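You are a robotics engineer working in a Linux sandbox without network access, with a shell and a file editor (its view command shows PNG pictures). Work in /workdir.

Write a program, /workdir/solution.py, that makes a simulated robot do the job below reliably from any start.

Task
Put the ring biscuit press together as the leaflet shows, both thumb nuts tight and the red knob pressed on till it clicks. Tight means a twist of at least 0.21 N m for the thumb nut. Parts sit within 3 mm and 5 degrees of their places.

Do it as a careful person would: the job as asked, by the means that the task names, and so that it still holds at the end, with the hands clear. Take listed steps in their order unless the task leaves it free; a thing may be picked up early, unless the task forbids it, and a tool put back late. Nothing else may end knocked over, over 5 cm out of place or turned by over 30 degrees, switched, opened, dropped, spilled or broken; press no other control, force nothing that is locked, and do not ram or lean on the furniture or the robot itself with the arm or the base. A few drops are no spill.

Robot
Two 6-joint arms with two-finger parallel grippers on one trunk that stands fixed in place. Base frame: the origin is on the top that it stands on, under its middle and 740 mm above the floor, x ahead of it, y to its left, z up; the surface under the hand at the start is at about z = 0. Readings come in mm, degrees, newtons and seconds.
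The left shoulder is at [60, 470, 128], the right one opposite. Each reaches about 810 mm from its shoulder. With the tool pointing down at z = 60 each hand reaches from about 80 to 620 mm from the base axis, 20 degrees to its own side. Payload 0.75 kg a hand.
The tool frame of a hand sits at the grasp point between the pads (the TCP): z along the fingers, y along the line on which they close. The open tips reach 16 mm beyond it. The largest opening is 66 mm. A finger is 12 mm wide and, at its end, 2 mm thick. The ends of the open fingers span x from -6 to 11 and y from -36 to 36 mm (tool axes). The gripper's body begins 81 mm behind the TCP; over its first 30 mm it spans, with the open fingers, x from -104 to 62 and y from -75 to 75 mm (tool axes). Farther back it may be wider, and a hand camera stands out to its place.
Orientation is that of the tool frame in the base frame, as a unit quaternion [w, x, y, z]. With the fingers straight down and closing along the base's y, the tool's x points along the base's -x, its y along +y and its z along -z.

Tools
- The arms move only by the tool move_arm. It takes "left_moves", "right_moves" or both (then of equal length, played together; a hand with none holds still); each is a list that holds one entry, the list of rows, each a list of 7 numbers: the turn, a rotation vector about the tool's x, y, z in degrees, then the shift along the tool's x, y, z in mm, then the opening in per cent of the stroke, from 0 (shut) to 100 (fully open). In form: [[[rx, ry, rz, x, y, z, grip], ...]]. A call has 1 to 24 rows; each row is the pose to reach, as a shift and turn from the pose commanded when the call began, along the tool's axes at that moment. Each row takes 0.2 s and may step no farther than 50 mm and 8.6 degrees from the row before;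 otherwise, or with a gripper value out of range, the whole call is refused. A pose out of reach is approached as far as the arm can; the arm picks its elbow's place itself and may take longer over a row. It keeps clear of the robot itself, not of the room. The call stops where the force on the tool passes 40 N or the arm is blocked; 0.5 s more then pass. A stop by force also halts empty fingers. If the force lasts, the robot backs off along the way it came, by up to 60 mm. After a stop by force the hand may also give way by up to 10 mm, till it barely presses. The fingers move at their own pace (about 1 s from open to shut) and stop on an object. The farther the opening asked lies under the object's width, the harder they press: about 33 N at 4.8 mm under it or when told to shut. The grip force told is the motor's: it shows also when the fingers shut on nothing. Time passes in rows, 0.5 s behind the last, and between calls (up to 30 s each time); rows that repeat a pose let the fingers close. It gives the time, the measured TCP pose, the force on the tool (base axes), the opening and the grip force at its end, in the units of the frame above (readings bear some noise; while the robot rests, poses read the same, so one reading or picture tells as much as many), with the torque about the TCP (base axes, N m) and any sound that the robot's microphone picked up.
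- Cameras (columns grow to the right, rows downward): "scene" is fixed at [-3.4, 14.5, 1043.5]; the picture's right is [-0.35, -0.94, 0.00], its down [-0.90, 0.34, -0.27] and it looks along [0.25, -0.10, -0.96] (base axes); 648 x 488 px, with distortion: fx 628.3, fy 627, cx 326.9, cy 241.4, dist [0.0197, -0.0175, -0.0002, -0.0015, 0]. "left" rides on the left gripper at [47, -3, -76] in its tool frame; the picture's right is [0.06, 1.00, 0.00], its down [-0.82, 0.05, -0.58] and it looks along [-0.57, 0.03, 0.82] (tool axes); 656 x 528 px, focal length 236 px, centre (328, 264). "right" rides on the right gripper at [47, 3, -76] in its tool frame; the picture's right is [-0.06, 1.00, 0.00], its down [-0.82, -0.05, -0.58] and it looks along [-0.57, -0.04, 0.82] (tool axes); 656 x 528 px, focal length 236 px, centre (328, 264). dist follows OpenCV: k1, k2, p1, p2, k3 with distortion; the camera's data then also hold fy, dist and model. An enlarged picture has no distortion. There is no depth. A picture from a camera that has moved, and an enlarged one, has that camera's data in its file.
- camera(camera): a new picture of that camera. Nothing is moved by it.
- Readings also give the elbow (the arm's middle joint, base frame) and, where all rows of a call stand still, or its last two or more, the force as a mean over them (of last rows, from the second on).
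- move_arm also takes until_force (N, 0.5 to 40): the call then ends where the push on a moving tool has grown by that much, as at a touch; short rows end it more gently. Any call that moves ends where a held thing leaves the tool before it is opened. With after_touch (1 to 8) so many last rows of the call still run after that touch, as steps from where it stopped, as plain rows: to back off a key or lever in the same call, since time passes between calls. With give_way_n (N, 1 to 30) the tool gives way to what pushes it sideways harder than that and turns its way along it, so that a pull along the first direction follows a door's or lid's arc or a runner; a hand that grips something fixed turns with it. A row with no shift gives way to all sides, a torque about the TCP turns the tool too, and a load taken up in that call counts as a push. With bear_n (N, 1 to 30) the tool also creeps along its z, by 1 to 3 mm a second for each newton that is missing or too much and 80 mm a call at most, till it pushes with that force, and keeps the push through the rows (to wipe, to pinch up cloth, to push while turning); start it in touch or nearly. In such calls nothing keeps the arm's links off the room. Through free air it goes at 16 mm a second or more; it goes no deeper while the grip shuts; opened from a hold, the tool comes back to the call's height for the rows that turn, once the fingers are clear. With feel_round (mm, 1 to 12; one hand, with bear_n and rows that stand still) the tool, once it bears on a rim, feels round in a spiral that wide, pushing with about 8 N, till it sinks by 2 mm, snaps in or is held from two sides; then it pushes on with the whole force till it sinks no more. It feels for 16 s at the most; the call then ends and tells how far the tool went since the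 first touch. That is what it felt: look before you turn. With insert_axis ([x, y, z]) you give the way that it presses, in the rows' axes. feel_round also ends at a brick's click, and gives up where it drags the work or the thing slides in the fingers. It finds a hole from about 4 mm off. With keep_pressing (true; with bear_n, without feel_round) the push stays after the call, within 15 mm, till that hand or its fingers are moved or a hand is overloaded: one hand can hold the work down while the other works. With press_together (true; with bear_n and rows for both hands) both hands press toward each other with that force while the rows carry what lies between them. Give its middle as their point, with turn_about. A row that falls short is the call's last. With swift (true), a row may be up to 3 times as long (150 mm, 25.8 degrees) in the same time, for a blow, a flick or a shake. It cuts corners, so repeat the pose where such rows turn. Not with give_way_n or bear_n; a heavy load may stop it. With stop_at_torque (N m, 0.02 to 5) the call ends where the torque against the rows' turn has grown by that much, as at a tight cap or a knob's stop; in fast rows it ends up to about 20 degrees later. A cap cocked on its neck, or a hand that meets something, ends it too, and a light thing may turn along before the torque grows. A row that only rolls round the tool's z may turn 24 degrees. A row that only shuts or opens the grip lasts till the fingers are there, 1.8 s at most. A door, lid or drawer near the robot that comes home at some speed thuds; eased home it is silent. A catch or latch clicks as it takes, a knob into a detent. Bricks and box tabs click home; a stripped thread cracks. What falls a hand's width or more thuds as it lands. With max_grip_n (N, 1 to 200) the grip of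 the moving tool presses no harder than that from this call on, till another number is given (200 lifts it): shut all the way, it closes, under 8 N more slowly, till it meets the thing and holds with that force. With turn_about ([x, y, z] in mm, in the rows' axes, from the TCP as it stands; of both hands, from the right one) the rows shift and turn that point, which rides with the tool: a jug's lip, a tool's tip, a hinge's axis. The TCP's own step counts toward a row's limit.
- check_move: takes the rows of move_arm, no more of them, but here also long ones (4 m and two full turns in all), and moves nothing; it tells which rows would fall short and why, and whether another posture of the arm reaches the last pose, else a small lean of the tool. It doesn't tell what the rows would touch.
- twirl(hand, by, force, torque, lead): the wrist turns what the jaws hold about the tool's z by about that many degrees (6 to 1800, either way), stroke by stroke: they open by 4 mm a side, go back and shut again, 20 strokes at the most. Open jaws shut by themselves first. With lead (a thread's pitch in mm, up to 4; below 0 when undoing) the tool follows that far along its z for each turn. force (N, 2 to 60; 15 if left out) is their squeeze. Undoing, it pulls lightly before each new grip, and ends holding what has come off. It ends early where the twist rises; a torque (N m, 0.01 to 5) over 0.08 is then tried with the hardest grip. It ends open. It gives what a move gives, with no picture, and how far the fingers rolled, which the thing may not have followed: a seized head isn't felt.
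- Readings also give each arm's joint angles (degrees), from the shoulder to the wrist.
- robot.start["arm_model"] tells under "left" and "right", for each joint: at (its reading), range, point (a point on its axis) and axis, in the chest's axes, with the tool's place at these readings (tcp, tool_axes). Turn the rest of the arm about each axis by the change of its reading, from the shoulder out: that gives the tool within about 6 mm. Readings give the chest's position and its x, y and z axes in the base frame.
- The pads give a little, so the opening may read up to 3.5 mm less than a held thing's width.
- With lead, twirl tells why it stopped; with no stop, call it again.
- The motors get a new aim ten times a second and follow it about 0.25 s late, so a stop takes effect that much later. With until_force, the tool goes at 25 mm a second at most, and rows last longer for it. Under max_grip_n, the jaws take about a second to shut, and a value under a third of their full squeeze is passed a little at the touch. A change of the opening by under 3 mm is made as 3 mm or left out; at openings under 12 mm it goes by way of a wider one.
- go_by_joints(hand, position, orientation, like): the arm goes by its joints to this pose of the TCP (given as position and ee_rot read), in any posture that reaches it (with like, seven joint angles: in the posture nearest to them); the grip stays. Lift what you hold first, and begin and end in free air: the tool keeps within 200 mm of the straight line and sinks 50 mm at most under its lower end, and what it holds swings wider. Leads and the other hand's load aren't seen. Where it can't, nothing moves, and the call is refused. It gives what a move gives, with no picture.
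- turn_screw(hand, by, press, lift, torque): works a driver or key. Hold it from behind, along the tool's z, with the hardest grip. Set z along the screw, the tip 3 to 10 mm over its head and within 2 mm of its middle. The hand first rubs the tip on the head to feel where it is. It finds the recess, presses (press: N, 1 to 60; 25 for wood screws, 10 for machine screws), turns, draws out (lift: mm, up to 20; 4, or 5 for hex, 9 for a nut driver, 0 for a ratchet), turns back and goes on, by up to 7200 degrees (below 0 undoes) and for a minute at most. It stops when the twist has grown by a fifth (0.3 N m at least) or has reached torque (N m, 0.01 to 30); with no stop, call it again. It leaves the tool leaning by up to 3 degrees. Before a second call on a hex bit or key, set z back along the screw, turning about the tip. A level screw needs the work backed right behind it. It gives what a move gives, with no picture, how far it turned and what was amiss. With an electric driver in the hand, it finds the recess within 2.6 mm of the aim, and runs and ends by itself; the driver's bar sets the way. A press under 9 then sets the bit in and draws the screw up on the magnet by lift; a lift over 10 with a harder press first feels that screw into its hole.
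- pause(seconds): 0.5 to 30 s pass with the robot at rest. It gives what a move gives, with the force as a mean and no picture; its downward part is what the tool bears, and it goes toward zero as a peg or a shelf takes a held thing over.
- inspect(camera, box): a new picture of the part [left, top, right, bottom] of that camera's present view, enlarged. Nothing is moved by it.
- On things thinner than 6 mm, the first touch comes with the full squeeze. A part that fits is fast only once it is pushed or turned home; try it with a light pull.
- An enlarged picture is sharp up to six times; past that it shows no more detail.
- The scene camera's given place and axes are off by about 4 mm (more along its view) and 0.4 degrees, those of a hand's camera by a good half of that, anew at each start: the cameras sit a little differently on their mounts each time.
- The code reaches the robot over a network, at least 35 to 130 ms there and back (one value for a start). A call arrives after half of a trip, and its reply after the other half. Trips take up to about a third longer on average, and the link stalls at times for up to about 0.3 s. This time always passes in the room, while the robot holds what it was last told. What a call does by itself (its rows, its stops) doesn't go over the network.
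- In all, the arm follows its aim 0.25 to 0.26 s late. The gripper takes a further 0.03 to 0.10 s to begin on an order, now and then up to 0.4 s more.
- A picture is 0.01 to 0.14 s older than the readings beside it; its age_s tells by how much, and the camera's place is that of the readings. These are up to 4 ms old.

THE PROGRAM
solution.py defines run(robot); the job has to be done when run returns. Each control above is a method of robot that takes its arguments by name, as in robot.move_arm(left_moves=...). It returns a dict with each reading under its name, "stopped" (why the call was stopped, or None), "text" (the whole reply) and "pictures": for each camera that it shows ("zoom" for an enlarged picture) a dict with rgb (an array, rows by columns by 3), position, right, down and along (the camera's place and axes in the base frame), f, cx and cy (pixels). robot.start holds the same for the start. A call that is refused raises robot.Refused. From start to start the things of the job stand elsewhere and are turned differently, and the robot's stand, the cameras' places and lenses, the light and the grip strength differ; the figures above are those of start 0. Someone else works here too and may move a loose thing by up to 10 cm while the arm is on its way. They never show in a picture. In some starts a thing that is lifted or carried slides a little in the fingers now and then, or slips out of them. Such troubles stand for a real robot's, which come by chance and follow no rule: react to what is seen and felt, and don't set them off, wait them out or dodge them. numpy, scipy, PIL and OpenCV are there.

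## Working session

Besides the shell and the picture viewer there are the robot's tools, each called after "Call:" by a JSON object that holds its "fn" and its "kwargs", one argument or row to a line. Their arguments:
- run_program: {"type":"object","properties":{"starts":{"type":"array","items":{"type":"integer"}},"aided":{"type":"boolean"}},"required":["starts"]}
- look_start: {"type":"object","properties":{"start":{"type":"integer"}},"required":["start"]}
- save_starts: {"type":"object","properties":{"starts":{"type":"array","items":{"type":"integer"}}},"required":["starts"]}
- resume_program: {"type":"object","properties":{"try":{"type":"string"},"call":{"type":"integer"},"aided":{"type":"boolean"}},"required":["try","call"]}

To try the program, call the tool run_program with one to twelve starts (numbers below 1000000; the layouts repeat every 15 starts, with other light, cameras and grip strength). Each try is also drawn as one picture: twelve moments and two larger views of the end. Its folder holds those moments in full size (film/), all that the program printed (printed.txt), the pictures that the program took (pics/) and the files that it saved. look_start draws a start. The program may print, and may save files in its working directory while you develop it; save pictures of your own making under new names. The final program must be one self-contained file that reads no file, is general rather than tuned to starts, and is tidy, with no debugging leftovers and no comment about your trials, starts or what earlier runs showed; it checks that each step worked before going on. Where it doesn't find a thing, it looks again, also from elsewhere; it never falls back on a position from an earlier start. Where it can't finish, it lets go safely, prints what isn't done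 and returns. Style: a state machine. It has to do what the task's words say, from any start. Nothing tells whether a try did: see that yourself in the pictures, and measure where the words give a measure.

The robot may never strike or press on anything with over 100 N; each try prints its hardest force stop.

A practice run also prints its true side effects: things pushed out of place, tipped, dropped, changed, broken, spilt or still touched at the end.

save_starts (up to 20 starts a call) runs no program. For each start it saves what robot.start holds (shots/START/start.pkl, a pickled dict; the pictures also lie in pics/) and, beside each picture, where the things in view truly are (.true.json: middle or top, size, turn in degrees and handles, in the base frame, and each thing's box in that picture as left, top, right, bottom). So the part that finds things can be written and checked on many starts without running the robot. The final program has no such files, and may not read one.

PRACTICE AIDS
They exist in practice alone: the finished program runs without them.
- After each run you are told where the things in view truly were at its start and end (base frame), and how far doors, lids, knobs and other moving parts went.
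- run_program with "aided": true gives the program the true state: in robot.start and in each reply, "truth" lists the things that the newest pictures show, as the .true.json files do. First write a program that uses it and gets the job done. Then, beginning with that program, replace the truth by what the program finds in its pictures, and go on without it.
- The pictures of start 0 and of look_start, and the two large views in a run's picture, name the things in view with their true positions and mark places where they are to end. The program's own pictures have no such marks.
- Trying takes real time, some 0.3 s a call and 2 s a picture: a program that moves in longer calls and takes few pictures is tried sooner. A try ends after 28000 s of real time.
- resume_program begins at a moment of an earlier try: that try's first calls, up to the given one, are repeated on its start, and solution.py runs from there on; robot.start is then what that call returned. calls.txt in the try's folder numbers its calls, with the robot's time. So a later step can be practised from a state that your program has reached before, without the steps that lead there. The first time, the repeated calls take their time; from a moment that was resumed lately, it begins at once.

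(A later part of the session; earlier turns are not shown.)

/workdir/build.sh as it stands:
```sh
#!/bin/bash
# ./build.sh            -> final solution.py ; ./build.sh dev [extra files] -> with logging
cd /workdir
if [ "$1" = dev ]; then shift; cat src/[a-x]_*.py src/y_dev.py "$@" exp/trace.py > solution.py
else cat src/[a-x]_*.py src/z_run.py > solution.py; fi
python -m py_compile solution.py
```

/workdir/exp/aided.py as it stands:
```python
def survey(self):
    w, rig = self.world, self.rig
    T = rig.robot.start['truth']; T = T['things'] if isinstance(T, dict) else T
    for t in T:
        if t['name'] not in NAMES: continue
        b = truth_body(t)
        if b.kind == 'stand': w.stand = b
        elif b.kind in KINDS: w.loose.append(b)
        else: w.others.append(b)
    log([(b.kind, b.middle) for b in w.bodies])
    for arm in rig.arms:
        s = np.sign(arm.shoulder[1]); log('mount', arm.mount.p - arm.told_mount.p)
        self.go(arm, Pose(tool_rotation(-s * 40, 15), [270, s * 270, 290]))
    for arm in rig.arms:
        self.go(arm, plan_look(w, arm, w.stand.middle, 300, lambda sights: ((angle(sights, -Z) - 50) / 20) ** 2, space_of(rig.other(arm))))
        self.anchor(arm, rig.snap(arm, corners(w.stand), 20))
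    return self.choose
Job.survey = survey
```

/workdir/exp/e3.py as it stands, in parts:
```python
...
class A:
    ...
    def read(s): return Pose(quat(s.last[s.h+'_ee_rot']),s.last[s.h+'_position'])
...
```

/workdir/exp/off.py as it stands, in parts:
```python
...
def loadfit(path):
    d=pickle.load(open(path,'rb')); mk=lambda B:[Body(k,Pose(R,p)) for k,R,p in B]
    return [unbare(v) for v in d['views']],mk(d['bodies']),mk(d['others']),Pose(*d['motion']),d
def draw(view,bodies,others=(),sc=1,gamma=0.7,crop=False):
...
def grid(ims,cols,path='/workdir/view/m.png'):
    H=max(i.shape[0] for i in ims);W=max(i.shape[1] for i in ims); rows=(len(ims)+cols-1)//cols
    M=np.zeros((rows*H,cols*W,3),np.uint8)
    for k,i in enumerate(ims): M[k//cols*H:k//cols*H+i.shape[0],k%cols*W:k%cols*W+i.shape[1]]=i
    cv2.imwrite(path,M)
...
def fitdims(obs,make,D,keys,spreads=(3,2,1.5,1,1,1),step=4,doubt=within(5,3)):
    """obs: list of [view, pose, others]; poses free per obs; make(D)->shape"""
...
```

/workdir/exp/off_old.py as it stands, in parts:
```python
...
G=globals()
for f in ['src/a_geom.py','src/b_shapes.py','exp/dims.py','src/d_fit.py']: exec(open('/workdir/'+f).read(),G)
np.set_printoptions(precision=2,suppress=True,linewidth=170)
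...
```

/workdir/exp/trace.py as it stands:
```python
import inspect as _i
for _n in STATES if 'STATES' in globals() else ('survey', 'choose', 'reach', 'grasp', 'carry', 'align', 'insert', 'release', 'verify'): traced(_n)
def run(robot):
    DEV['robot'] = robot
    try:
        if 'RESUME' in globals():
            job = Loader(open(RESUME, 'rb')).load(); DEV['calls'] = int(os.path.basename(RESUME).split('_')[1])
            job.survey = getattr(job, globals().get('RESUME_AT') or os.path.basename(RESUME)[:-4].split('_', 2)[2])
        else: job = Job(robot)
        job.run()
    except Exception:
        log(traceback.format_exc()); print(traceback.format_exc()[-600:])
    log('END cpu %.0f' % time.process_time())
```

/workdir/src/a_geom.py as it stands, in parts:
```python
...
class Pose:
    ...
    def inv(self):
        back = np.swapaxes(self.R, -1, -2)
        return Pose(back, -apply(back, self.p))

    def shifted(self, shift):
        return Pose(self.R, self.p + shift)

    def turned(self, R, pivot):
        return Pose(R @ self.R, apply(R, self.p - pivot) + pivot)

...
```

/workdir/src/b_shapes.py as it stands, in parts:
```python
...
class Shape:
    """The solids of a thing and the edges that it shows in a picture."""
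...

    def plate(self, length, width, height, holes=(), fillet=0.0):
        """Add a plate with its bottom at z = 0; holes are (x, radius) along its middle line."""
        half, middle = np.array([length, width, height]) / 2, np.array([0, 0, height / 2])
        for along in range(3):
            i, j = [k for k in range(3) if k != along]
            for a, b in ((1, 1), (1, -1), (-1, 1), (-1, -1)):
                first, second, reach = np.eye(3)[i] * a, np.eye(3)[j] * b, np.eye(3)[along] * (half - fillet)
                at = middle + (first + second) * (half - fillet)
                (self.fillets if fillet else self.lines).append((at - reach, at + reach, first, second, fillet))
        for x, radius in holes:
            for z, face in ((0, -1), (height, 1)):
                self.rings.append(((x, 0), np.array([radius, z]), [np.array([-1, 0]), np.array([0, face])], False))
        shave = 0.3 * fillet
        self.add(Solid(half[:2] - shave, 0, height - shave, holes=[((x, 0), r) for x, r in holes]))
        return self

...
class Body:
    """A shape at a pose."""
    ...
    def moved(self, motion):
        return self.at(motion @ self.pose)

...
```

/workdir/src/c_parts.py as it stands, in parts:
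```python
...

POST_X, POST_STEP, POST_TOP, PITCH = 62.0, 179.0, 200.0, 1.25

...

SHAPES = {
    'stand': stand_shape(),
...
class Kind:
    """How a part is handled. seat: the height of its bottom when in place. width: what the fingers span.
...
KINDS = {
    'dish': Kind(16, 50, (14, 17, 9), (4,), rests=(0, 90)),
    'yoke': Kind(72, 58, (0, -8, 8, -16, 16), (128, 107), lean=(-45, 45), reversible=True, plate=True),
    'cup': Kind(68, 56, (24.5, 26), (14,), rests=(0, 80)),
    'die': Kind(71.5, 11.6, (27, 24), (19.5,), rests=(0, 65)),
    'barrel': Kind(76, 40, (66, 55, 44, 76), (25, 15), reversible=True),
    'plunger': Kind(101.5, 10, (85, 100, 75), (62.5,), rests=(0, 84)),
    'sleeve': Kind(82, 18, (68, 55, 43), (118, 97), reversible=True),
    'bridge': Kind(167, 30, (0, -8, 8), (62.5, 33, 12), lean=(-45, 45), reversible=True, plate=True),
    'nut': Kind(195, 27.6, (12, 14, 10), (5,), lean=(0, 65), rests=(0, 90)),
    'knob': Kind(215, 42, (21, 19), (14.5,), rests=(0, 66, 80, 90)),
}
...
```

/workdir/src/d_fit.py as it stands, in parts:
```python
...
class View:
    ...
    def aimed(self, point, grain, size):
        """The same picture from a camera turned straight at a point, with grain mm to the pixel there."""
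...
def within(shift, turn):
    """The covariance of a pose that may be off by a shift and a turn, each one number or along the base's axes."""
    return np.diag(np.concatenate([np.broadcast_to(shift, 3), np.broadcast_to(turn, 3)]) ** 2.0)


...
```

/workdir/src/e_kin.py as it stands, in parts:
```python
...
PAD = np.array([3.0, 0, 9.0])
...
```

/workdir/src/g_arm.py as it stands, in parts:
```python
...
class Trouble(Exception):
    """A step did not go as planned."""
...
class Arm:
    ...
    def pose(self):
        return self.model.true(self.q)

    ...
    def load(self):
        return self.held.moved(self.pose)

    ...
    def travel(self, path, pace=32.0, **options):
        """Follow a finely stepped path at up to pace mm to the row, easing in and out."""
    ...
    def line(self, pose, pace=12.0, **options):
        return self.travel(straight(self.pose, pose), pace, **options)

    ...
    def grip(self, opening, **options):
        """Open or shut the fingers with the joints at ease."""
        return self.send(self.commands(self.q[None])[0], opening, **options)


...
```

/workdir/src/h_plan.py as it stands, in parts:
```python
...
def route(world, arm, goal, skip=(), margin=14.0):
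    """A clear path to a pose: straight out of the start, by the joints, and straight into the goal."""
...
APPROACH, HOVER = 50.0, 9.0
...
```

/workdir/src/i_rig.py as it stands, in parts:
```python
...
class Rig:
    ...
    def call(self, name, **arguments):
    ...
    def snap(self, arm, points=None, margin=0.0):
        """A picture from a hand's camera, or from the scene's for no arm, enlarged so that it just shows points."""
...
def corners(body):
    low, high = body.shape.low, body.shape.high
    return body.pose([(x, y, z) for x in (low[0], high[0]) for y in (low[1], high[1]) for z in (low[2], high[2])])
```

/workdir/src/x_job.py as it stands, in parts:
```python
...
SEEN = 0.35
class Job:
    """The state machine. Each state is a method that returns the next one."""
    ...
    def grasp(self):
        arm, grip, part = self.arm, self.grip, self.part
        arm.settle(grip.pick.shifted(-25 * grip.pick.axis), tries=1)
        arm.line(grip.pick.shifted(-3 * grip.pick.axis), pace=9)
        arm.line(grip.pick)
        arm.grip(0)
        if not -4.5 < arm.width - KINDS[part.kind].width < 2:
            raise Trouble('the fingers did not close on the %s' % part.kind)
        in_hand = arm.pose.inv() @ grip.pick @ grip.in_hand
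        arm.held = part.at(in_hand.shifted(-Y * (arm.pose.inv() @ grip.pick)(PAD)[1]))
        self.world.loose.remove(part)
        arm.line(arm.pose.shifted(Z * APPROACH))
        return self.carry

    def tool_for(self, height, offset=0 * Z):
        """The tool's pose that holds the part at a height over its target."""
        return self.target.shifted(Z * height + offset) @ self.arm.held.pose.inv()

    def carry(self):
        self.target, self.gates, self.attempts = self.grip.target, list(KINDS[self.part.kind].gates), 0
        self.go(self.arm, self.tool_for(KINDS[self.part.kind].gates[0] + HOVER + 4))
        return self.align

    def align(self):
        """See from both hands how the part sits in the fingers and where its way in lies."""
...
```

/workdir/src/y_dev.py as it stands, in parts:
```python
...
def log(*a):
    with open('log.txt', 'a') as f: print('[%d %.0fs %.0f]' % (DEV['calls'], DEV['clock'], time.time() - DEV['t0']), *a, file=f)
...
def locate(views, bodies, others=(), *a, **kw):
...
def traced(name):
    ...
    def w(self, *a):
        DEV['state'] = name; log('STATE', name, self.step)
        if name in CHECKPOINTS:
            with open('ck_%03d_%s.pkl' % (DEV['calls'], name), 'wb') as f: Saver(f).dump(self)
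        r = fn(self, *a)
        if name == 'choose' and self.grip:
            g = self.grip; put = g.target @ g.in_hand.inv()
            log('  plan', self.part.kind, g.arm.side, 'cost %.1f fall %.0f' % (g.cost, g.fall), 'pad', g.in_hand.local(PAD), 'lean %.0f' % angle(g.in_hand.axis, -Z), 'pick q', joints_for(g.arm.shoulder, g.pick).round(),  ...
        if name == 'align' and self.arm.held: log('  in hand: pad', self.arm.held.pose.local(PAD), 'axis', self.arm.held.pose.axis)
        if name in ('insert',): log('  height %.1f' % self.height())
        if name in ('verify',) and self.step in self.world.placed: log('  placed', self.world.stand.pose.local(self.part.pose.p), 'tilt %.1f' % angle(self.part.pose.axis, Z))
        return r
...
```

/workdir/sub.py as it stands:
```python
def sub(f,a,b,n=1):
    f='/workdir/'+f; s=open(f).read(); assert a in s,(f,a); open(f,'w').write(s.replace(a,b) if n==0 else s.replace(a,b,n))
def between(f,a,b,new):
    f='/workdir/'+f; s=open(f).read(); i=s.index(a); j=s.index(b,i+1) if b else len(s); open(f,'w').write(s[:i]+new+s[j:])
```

View /workdir/view/m.png

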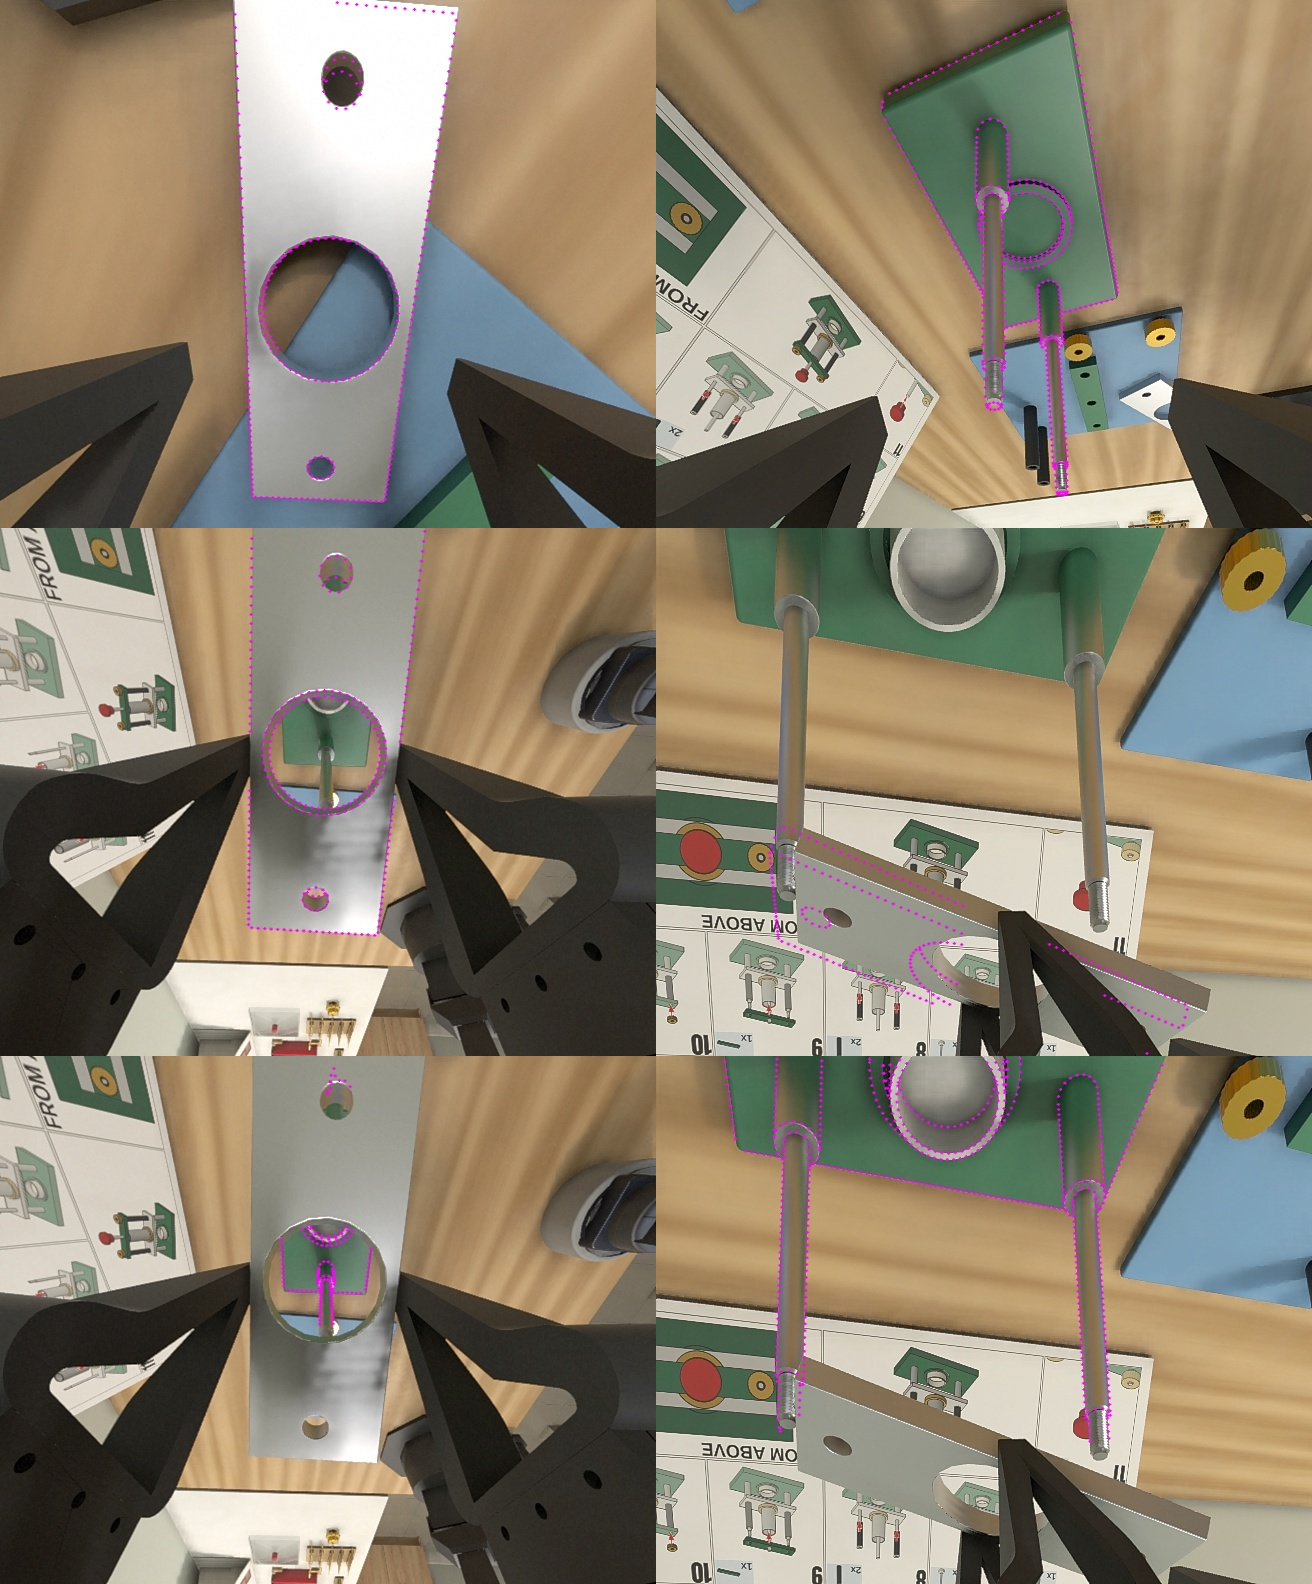

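View /workdir/runs/010_start7/film.png

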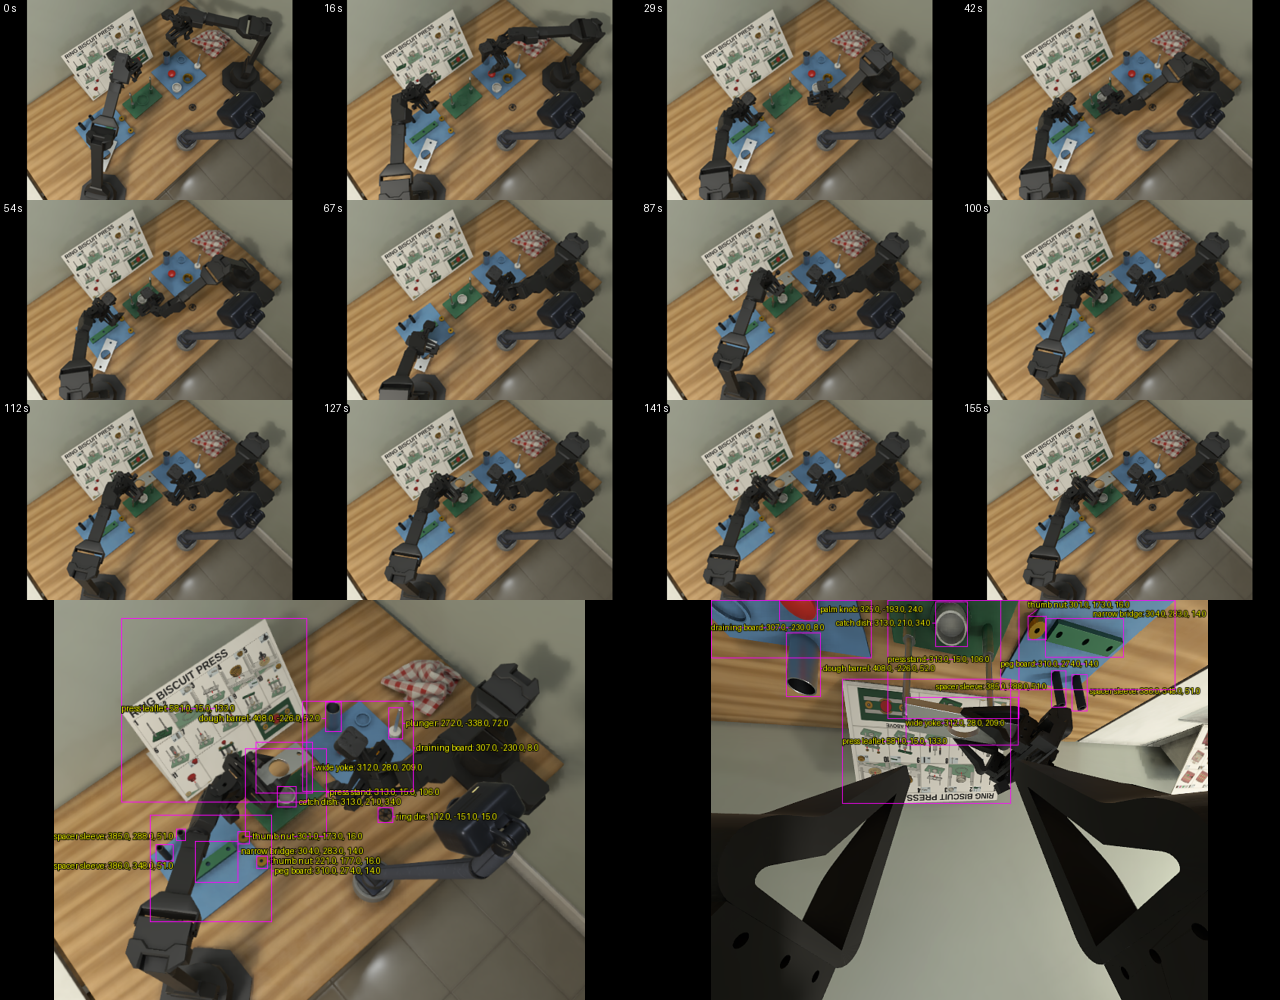

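```bash
cd /workdir && cat > /tmp/t.py <<'EOF'
exec(open('/workdir/exp/off.py').read())
D=dict(foot=0,base=16,fil=3,ro=33,ri=27.2,rh=20,px=62,shr=9,shh=72,pr=5,step=179,tr=3.8,top=200,L=190,W=110)
def make(D):
    g=type('g',(),D)
    s=Shape().plate(g.L,g.W,g.base,fillet=g.fil).turned([(g.ri,g.base),(g.ro,g.base),(g.ro,g.rh),(g.ri,g.rh)])
    for x in(-g.px,g.px): s.turned([(0,g.base),(g.shr,g.base),(g.shr,g.shh),(g.pr,g.shh),(g.pr,g.step),(g.tr,g.step),(g.tr,g.top-2.5),(3,g.top),(0,g.top)],(x,0),smooth=(5,6))
    return s
obs=[]
for f in ['010_start7/f001_survey_stand','010_start7/f002_survey_stand','010_start7/f004_align_stand','010_start7/f005_align_stand','010_start7/f006_verify_stand']:
    V,B,O,m,d=loadfit('/workdir/runs/'+f+'.pkl'); obs.append([V[0],m@B[0].pose,O])
ims=[draw(o[0],[],sc=1) for o in obs[:2]]
cv2.imwrite('view/m.png',np.vstack([np.hstack([cv2.resize(i[:264,100:550],None,fx=1.5,fy=1.5,interpolation=cv2.INTER_CUBIC) for i in ims]),np.hstack([cv2.resize(i[264:,100:550],None,fx=1.5,fy=1.5,interpolation=cv2.INTER_CUBIC) for i in ims])]))
fitdims(obs,make,D,['base','fil','ro','ri','rh','px','shr','shh','pr','step','tr','top'],spreads=(4,3,3,2,2,1.5,1,1))
EOF
python /tmp/t.py
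```

```text
{'base': (16.64, 0.12), 'fil': (3.88, 0.26), 'ro': (32.97, 0.06), 'ri': (27.2, 0.06), 'rh': (20.34, 0.1), 'px': (62.0, 0.11), 'shr': (8.99, 0.03), 'shh': (72.38, 0.16), 'pr': (4.96, 0.02), 'step': (178.94, 0.24), 'tr': (3.75, 0.06), 'top': (200.06, 0.38)} scores [0.76 0.8  0.84 0.8  0.84]
```

View /workdir/view/m.png

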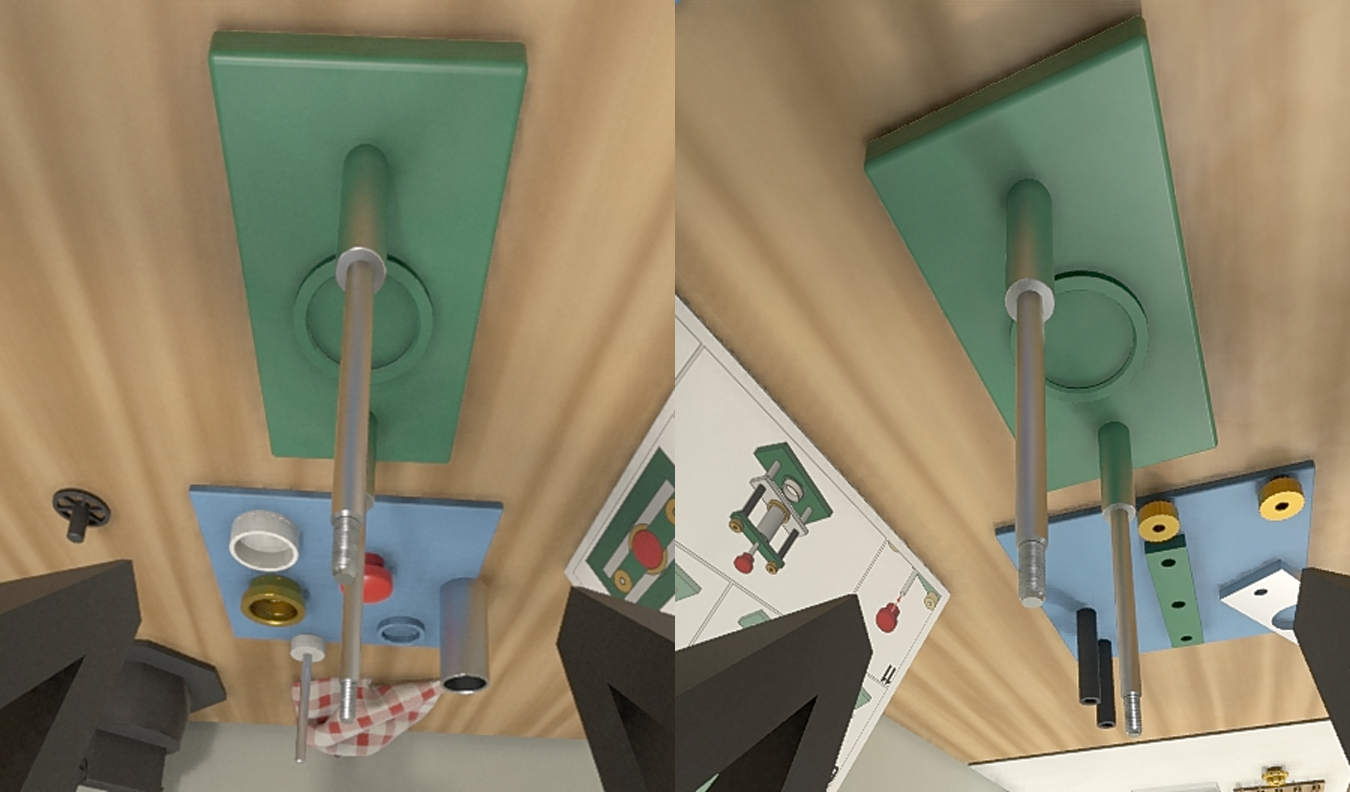

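```bash
cd /workdir && python - <<'EOF'
from sub import *
f='src/b_shapes.py'
sub(f,'''    def plate(self, length, width, height, holes=(), fillet=0.0):
        """Add a plate with its bottom at z = 0; holes are (x, radius) along its middle line."""
        half, middle = np.array([length, width, height]) / 2, np.array([0, 0, height / 2])''','''    def plate(self, length, width, height, holes=(), fillet=0.0, feet=0.0):
        """Add a plate that stands on z = 0; holes are (x, radius) along its middle line."""
        half, middle = np.array([length, width, height - feet]) / 2, Z * (height + feet) / 2''')
EOF
cat > /tmp/t.py <<'EOF'
exec(open('/workdir/exp/off.py').read())
D=dict(foot=3,base=19,fil=3,ro=33,ri=27.2,rh=23,px=62,shr=9,shh=75,pr=5,step=182,tr=3.8,top=200,L=190,W=110,ch=2.5,tt=3)
def make(D):
    g=type('g',(),D)
    s=Shape().plate(g.L,g.W,g.base,fillet=g.fil,feet=g.foot).turned([(g.ri,g.base),(g.ro,g.base),(g.ro,g.rh),(g.ri,g.rh)])
    for x in(-g.px,g.px): s.turned([(0,g.base),(g.shr,g.base),(g.shr,g.shh),(g.pr,g.shh),(g.pr,g.step),(g.tr,g.step),(g.tr,g.top-g.ch),(g.tt,g.top),(0,g.top)],(x,0),smooth=(5,6))
    return s
obs=[]
for f in ['010_start7/f001_survey_stand','010_start7/f002_survey_stand','010_start7/f004_align_stand','010_start7/f005_align_stand','010_start7/f006_verify_stand','010_start7/f009_align_stand','010_start7/f011_align_stand','010_start7/f013_align_stand']:
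    V,B,O,m,d=loadfit('/workdir/runs/'+f+'.pkl'); obs.append([V[0],(m@B[0].pose).shifted(-3*Z),O+[b.moved(m) for b in B[1:]]])
fitdims(obs,make,D,['foot','fil','ro','ri','rh','px','shr','shh','pr','step','tr','top','tt'],spreads=(3,2,2,1.5,1,1),step=3)
ims=[]
for o in (obs[0],obs[1],obs[5],obs[6]):
    for x in(-62,62):
        v=o[0].aimed(o[1]([x,0,188]),0.12,330); ims.append(draw(v,[Body('x',o[1],make(D))],o[2])); 
ims+= [draw(o[0].aimed(o[1]([x,0,188]),0.12,330),[]) for o in obs[5:7] for x in(-62,62)]
grid(ims,4)
EOF
python /tmp/t.py
```

```text
{'foot': (2.45, 0.09), 'fil': (3.61, 0.14), 'ro': (32.95, 0.03), 'ri': (27.29, 0.03), 'rh': (22.72, 0.04), 'px': (62.07, 0.04), 'shr': (9.0, 0.02), 'shh': (74.78, 0.09), 'pr': (4.93, 0.01), 'step': (181.77, 0.13), 'tr': (3.9, 0.05), 'top': (200.45, 0.18), 'tt': (2.88, 0.12)} scores [0.78 0.82 0.84 0.78 0.86 0.82 0.82 0.82]
```

View /workdir/view/m.png

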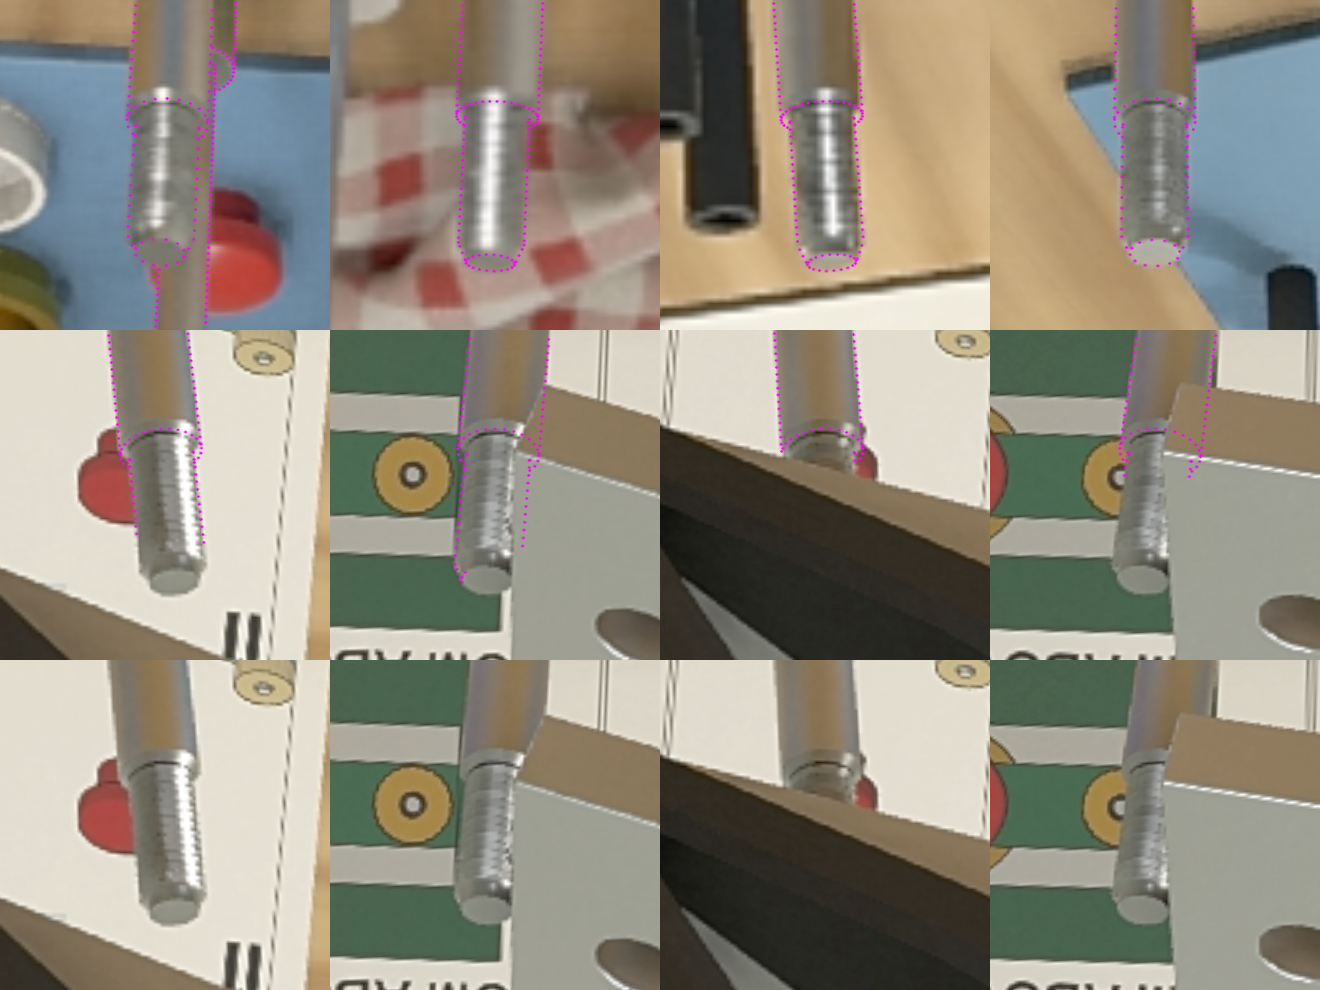

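```bash
cd /workdir && python - <<'EOF'
from sub import *
f='src/c_parts.py'
between(f,"POST_X, POST_STEP","SHAPES = {",'''POST_X, POST_TOP, PITCH = 62.0, 200.0, 1.25


def stand_shape():
    shape = Shape().plate(190, 110, 19, fillet=3.5, feet=2.6).turned([(27.3, 19), (33, 19), (33, 22.8), (27.3, 22.8)])
    for x in (-POST_X, POST_X):
        shape.turned([(0, 19), (9, 19), (9, 75), (5, 75), (5, 181.5), (3.9, 181.5), (3.9, 197.5), (2.9, POST_TOP),
                      (0, POST_TOP)], (x, 0), smooth=(5, 6))
    return shape


''')
for a,b in [("Kind(16, 50","Kind(19, 50"),("Kind(72, 58, (0, -8, 8, -16, 16), (128, 107)","Kind(75, 58, (0, -8, 8, -16, 16), (125, 107)"),("Kind(68, 56","Kind(71, 56"),("Kind(71.5,","Kind(74.5,"),("Kind(76, 40","Kind(79, 40"),("Kind(101.5","Kind(104.5"),("Kind(82, 18, (68, 55, 43), (118, 97)","Kind(85, 18, (68, 55, 43), (115, 97)"),("Kind(167, 30, (0, -8, 8), (62.5, 33, 12)","Kind(170, 30, (0, -8, 8), (62.5, 30, 12)"),("Kind(215","Kind(218")]: sub(f,a,b)
EOF
cat > exp/t1.py <<'EOF'
RESUME='/workdir/runs/010_start7/ck_036_carry.pkl'; RESUME_AT='test'
def see(self):
    arm=self.arm; v=self.rig.snap(arm); load=arm.load
    fit=locate([v],[load],self.world.bodies,within(2,8),arm.pose(PAD)); log('F',arm.force,arm.torque,self.rig.text[-300:])
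def test(self):
    arm=self.arm; self.target=self.grip.target
    see(self)
    path=route(self.world,arm,self.tool_for(125+13+3)); 
    log('path',[p(PAD).round().tolist() for p in [path[i] for i in range(0,len(path),len(path)//12)]])
    path=route(self.world,arm,self.tool_for(125+60)); n=len(path)
    for a,b in((0,n//3),(n//3,2*n//3),(2*n//3,n)):
        arm.travel(path[a:b]); see(self)
    self.rig.call('pause',seconds=8); see(self)
Job.test=test
EOF
./build.sh dev exp/aided.py exp/t1.py
```

```text
(no output)
```

Call:
{"fn": "resume_program", "kwargs": {
  "try": "010_start7",
  "call": 36,
  "aided": true
}}

```text
start 7: the program ran to its end; ended at 97 s after 9 calls; force stops 0; side effects: press yoke is still touched; picture: runs/011_start7/film.png
truly, at the start (base frame, mm): press stand middle [313.0, 26.0, 100.0], turned -89.0 degrees; catch dish middle [247.0, -160.0, 17.0], turned -90.0 degrees; wide yoke middle [207.0, 344.0, 13.0], turned -60.0 degrees; die cup middle [247.0, -240.0, 20.0], turned -90.0 degrees; ring die middle [112.0, -151.0, 15.0], turned -178.0 degrees; dough barrel middle [408.0, -226.0, 52.0], turned -72.0 degrees; plunger middle [272.0, -338.0, 72.0], turned -147.0 degrees; spacer sleeve middle [387.0, 348.0, 51.0], turned -91.0 degrees; spacer sleeve middle [386.0, 288.0, 51.0], turned -91.0 degrees; narrow bridge middle [305.0, 283.0, 14.0], turned -92.0 degrees; thumb nut middle [221.0, 177.0, 16.0], turned 132.0 degrees; thumb nut middle [301.0, 173.0, 16.0], turned -21.0 degrees; palm knob middle [325.0, -193.0, 24.0], turned 64.0 degrees; draining board middle [307.0, -230.0, 8.0], turned -90.0 degrees; press leaflet middle [581.0, 15.0, 133.0], turned -90.0 degrees; peg board middle [310.0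, 275.0, 14.0], turned -91.0 degrees
truly, at the end (base frame, mm): press stand middle [313.0, 26.0, 100.0], turned -89.0 degrees; catch dish middle [313.0, 26.0, 28.0], turned -59.0 degrees; wide yoke middle [311.0, 24.0, 267.0], turned 90.0 degrees; die cup middle [247.0, -240.0, 20.0], turned -90.0 degrees; ring die middle [112.0, -151.0, 15.0], turned -178.0 degrees; dough barrel middle [408.0, -226.0, 52.0], turned -72.0 degrees; plunger middle [272.0, -338.0, 72.0], turned -147.0 degrees; spacer sleeve middle [386.0, 348.0, 51.0], turned -91.0 degrees; spacer sleeve middle [385.0, 288.0, 51.0], turned -91.0 degrees; narrow bridge middle [304.0, 283.0, 14.0], turned -92.0 degrees; thumb nut middle [221.0, 177.0, 16.0], turned 132.0 degrees; thumb nut middle [301.0, 173.0, 16.0], turned -21.0 degrees; palm knob middle [325.0, -193.0, 24.0], turned 64.0 degrees; press leaflet middle [581.0, 15.0, 133.0], turned -90.0 degrees; peg board middle [310.0, 274.0, 14.0], turned -91.0 degrees; draining board middle [307.0, -230.0, 8.0], turned -90.0 degrees
```

```bash
cd /workdir && cat runs/011_start7/log.txt | cut -c1-420; sed -n 1,200p runs/010_start7/moves.txt | awk '$1>=34 && $1<=36' | cut -c1-420
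```

```text
[37 0s 102]   fit f001__yoke ['left'] score 0.81 n 345 shift [-0.87  1.86  0.6 ] turn [-15.88  -9.32  -1.08] sd [0.14 0.14 0.17 0.33 0.58 0.24]
[37 0s 102]       truth [210.0, 346.0, 62.0] tilt 18 yaw -63.0 mine-truth [ 1.35  2.24 -2.15] tilt 18.6
[37 0s 102] F [ 3.8  1.8 -7.7] [-0.2  -0.38 -0.36] grip_width: 57.8
right_grasp_force: 0.0
right_joint angles: [94.1, 11.5, 0.0, 66.3, -43.6, 89.0, 74.2]
right_elbow: [51.9, -351.9, 410.1]
left joints allow a turn about the tool's z of: [160.0, -190.0]
chest position: [-0.1, 0.0, 128.0]
chest axes: [[1.0, 0.0, 0.0], [0.0, 1.0, 0.0], [0.0, 0.0, 1.0]]
[37 0s 103] path [[211.0, 348.0, 64.0], [221.0, 330.0, 79.0], [232.0, 308.0, 97.0], [241.0, 286.0, 115.0], [249.0, 264.0, 133.0], [255.0, 243.0, 152.0], [259.0, 222.0, 171.0], [262.0, 203.0, 191.0], [263.0, 184.0, 210.0], [263.0, 166.0, 229.0], [261.0, 149.0, 248.0], [282.0, 96.0, 241.0]]
[38 79s 111]    move l 11 to [262.67 251.45 136.5 ] err [-0.1   0.2   1.47] [ 0.23  0.27 -0.21] F [-2.8  3.6 -3.2] w 57.5
[39 79s 114]   fit f002__yoke ['left'] score 0.78 n 345 shift [-2.05  0.39  0.58] turn [ -2.27 -18.07  -1.87] sd [0.14 0.14 0.2  0.64 0.27 0.31]
[39 79s 114]       truth [261.0, 250.0, 136.0] tilt 23 yaw -11.0 mine-truth [ 2.01  2.01 -2.68] tilt 23.6
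[39 79s 114] F [-2.8  3.6 -3.2] [-0.08 -0.11 -0.01] grip_width: 57.8
right_grasp_force: 0.0
right_joint angles: [94.1, 11.3, 0.0, 66.3, -43.5, 89.0, 74.2]
right_elbow: [52.0, -353.0, 410.0]
left joints allow a turn about the tool's z of: [210.0, -130.0]
chest position: [-0.1, 0.0, 128.0]
chest axes: [[1.0, 0.0, 0.0], [0.0, 1.0, 0.0], [0.0, 0.0, 1.0]]
[40 83s 119]    move l 12 to [287.22 152.2  214.1 ] err [ 1.16  0.76 -2.74] [ 0.5   0.13 -0.16] F [-2.9  4.4 -4.4] w 57.5
[41 83s 123]   fit f003__yoke ['left'] score 0.75 n 344 shift [-1.32 -1.45  0.84] turn [ 13.99 -11.31  -0.61] sd [0.14 0.14 0.19 0.49 0.53 0.31]
[41 83s 123]       truth [287.0, 152.0, 210.0] tilt 23 yaw 48.0 mine-truth [ 2.    1.07 -2.87] tilt 22.9
[41 83s 123] F [-2.9  4.4 -4.4] [-0.09 -0.1  -0.03] _grip_width: 57.8
right_grasp_force: 0.2
right_joint angles: [94.1, 11.3, 0.0, 66.2, -43.5, 89.0, 74.2]
right_elbow: [51.9, -353.1, 410.9]
left joints allow a turn about the tool's z of: [270.0, -70.0]
chest position: [-0.1, 0.0, 128.0]
chest axes: [[1.0, 0.0, 0.0], [0.0, 1.0, 0.0], [0.0, 0.0, 1.0]]
[42 87s 130]    move l 14 to [313.    26.17 267.44] err [-0.91 -1.12  0.01] [ 0.12 -0.1   0.37] F [-5.5  8.8 -7.8] w 57.5
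[43 87s 133]   fit f004__yoke ['left'] score 0.75 n 345 shift [ 0.13 -1.85  1.13] turn [17.84  1.65 -1.08] sd [0.14 0.14 0.2  0.23 0.64 0.24]
[43 87s 133]       truth [312.0, 24.0, 267.0] tilt 17 yaw 91.0 mine-truth [ 0.76  1.23 -4.14] tilt 17.9
[43 87s 133] F [-5.5  8.8 -7.8] [-0.11 -0.11  0.02] _grip_width: 57.8
right_grasp_force: 0.1
right_joint angles: [94.1, 11.2, 0.0, 66.2, -43.5, 89.0, 74.1]
right_elbow: [51.9, -354.0, 411.0]
left joints allow a turn about the tool's z of: [320.0, -20.0]
chest position: [-0.1, 0.0, 128.0]
chest axes: [[1.0, 0.0, 0.0], [0.0, 1.0, 0.0], [0.0, 0.0, 1.0]]
[45 97s 147]   fit f005__yoke ['left'] score 0.76 n 345 shift [ 0.12 -1.83  1.1 ] turn [17.85  1.61 -1.04] sd [0.14 0.14 0.2  0.24 0.64 0.24]
[45 97s 147]       truth [311.0, 24.0, 267.0] tilt 17 yaw 90.0 mine-truth [ 1.51  0.61 -3.79] tilt 17.9
[45 97s 147] F [-2.   4.6 -4.3] [-0.06 -0.07  0.  ] -0.11, 2.28, 0.48]
right_ft_torque: [-0.03, -0.01, -0.08]
right_grip_width: 57.8
right_grasp_force: 0.1
right_joint angles: [94.1, 11.1, 0.0, 66.2, -43.5, 89.0, 74.1]
right_elbow: [51.9, -354.0, 411.0]
chest position: [-0.1, 0.0, 128.0]
chest axes: [[1.0, 0.0, 0.0], [0.0, 1.0, 0.0], [0.0, 0.0, 1.0]]
[45 97s 147] END cpu 7
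34 grasp {} [2] clock: 69.8 | left_position: [210.0, 340.5, 24.3] | left_ee_rot: [-0.048, 0.495, 0.867, 0.031] | left_force: [0.5, -0.8, 6.6] | left_ft_torque: [0.15, -0.03, 0.02] | left_grip_width: 65.9 | left_grasp_force: 0.0 | left_joint angles: [43.1, -10.0, 0.0, 144.7, -2.9, 51.6, -14.5] | left_elbow: [65.0, 465.1, 434.1] | right_position: [166.0, -15.7, 332.4] | right_ee_rot: [0.379, -0.123, 0.915, 0.068] | rig
35 grasp {} [1] clock: 71.1 | left_position: [209.9, 340.6, 24.4] | left_ee_rot: [-0.049, 0.498, 0.865, 0.031] | left_force: [-1.4, 1.7, 0.0] | left_ft_torque: [-0.07, -0.27, 0.0] | left_grip_width: 57.5 | left_grasp_force: 32.8 | left_joint angles: [43.0, -10.0, 0.0, 144.7, -2.8, 51.7, -14.9] | left_elbow: [65.0, 465.1, 434.1] | right_position: [165.9, -15.8, 332.8] | right_ee_rot: [0.378, -0.124, 0.915, 0.069] | ri
36 grasp {} [8] clock: 73.4 | left_position: [212.3, 342.5, 73.3] | left_ee_rot: [-0.05, 0.511, 0.857, 0.037] | left_force: [3.8, 1.8, -7.7] | left_ft_torque: [-0.2, -0.38, -0.36] | left_grip_width: 57.5 | left_grasp_force: 32.7 | left_joint angles: [42.9, -17.3, 0.0, 139.6, -3.3, 64.2, -17.2] | left_elbow: [35.9, 492.1, 432.2] | right_position: [165.8, -16.2, 333.2] | right_ee_rot: [0.378, -0.123, 0.915, 0.069] | ri
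```

```bash
cd /workdir && ls runs/011_start7/film runs/010_start7/film && python - <<'EOF'
import cv2,numpy as np,glob
a=cv2.imread('runs/011_start7/f001__yoke.jpg'); b=cv2.imread(sorted(glob.glob('runs/011_start7/film/*'))[0]); c=cv2.imread('runs/010_start7/film/05_67s.png'); d=cv2.imread('runs/010_start7/f007_reach_yoke.jpg')
g=lambda x:(255*(x/255.)**0.6).astype(np.uint8)
z=lambda x:cv2.resize(g(x[280:488,60:318]),(656,528),interpolation=cv2.INTER_CUBIC)
cv2.imwrite('view/m.png',np.vstack([np.hstack([g(a),g(d)]),np.hstack([z(b),z(c)])]))
EOF
```

```text
runs/010_start7/film:
00_0s.png
01_16s.png
02_29s.png
03_42s.png
04_54s.png
05_67s.png
06_87s.png
07_100s.png
08_112s.png
09_127s.png
10_141s.png
11_155s.png

runs/011_start7/film:
00_0s.png
01_7s.png
02_22s.png
03_29s.png
04_34s.png
05_48s.png
06_54s.png
07_67s.png
08_73s.png
09_79s.png
10_97s.png
11_97s.png
```

View /workdir/view/m.png

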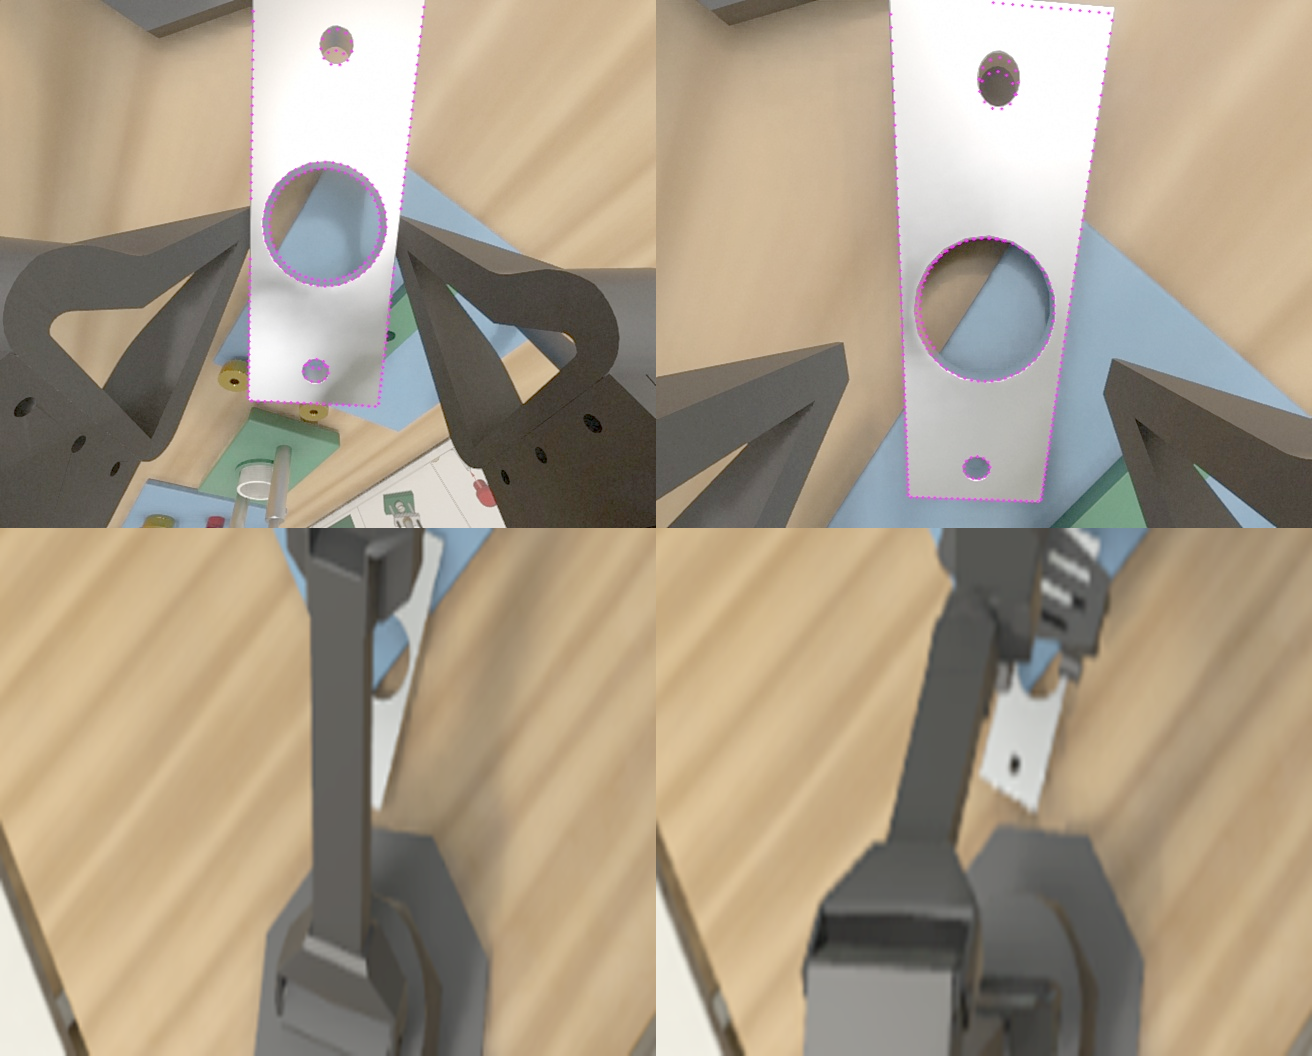

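```bash
cd /workdir && python - <<'EOF'
from sub import *
f='src/x_job.py'
sub(f,"""        arm.line(arm.pose.shifted(Z * APPROACH))
        return self.carry
""","""        arm.line(arm.pose.shifted(Z * APPROACH))
        return self.check_hold

    def check_hold(self):
        \"\"\"See how the part sits in the fingers before it is carried.\"\"\"
        arm = self.arm
        view = self.rig.snap(arm, corners(arm.load), 12)
        fit = locate([view], [arm.load], self.world.bodies, within(2, 5), arm.pose(PAD))
        if fit.score < SEEN:
            raise Trouble('the %s is not seen in the hand' % self.part.kind)
        arm.held = arm.load.moved(arm.pose.inv() @ fit.motion)
        return self.carry
""")
sub('exp/trace.py',"'grasp', 'carry'","'grasp', 'check_hold', 'carry'")
sub('src/y_dev.py',"if name == 'align' and self.arm.held","if name in ('align', 'check_hold') and self.arm.held")
EOF
./build.sh dev exp/aided.py
```

```text
(no output)
```

Call:
{"fn": "run_program", "kwargs": {
  "starts": [7],
  "aided": true
}}

```text
start 7: the program ran to its end; ended at 579 s after 337 calls; force stops 0; side effects: none; picture: runs/012_start7/film.png
truly, at the start (base frame, mm): press stand middle [313.0, 26.0, 100.0], turned -89.0 degrees; catch dish middle [247.0, -160.0, 17.0], turned -90.0 degrees; wide yoke middle [207.0, 344.0, 13.0], turned -60.0 degrees; die cup middle [247.0, -240.0, 20.0], turned -90.0 degrees; ring die middle [112.0, -151.0, 15.0], turned -178.0 degrees; dough barrel middle [408.0, -226.0, 52.0], turned -72.0 degrees; plunger middle [272.0, -338.0, 72.0], turned -147.0 degrees; spacer sleeve middle [387.0, 348.0, 51.0], turned -91.0 degrees; spacer sleeve middle [386.0, 288.0, 51.0], turned -91.0 degrees; narrow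 bridge middle [305.0, 283.0, 14.0], turned -92.0 degrees; thumb nut middle [221.0, 177.0, 16.0], turned 132.0 degrees; thumb nut middle [301.0, 173.0, 16.0], turned -21.0 degrees; palm knob middle [325.0, -193.0, 24.0], turned 64.0 degrees; draining board middle [307.0, -230.0, 8.0], turned -90.0 degrees; press leaflet middle [581.0, 15.0, 133.0], turned -90.0 degrees; peg board middle [310.0, 275.0, 14.0], turned -91.0 degrees
truly, at the end (base frame, mm): press stand middle [313.0, 26.0, 100.0], turned -89.0 degrees; catch dish middle [312.0, 26.0, 28.0], turned -58.0 degrees; wide yoke middle [313.0, 26.0, 80.0], turned 92.0 degrees; die cup middle [314.0, 25.0, 83.0], turned -93.0 degrees; dough barrel middle [314.0, 26.0, 124.0], turned -6.0 degrees; plunger middle [313.0, 26.0, 169.0], turned -161.0 degrees; spacer sleeve middle [314.0, -37.0, 128.0], turned -58.0 degrees; spacer sleeve middle [311.0, 87.0, 128.0], turned -120.0 degrees; narrow bridge middle [313.0, 26.0, 176.0], turned -89.0 degrees; thumb nut middle [314.0, -36.0, 197.0], turned 165.0 degrees; thumb nut middle [311.0, 88.0, 197.0], turned -44.0 degrees; palm knob middle [313.0, 27.0, 238.0], turned 111.0 degrees; press leaflet middle [581.0, 15.0, 133.0], turned -90.0 degrees; draining board middle [307.0, -230.0, 8.0], turned -90.0 degrees; peg board middle [308.0, 274.0, 14.0], turned -91.0 degrees
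```

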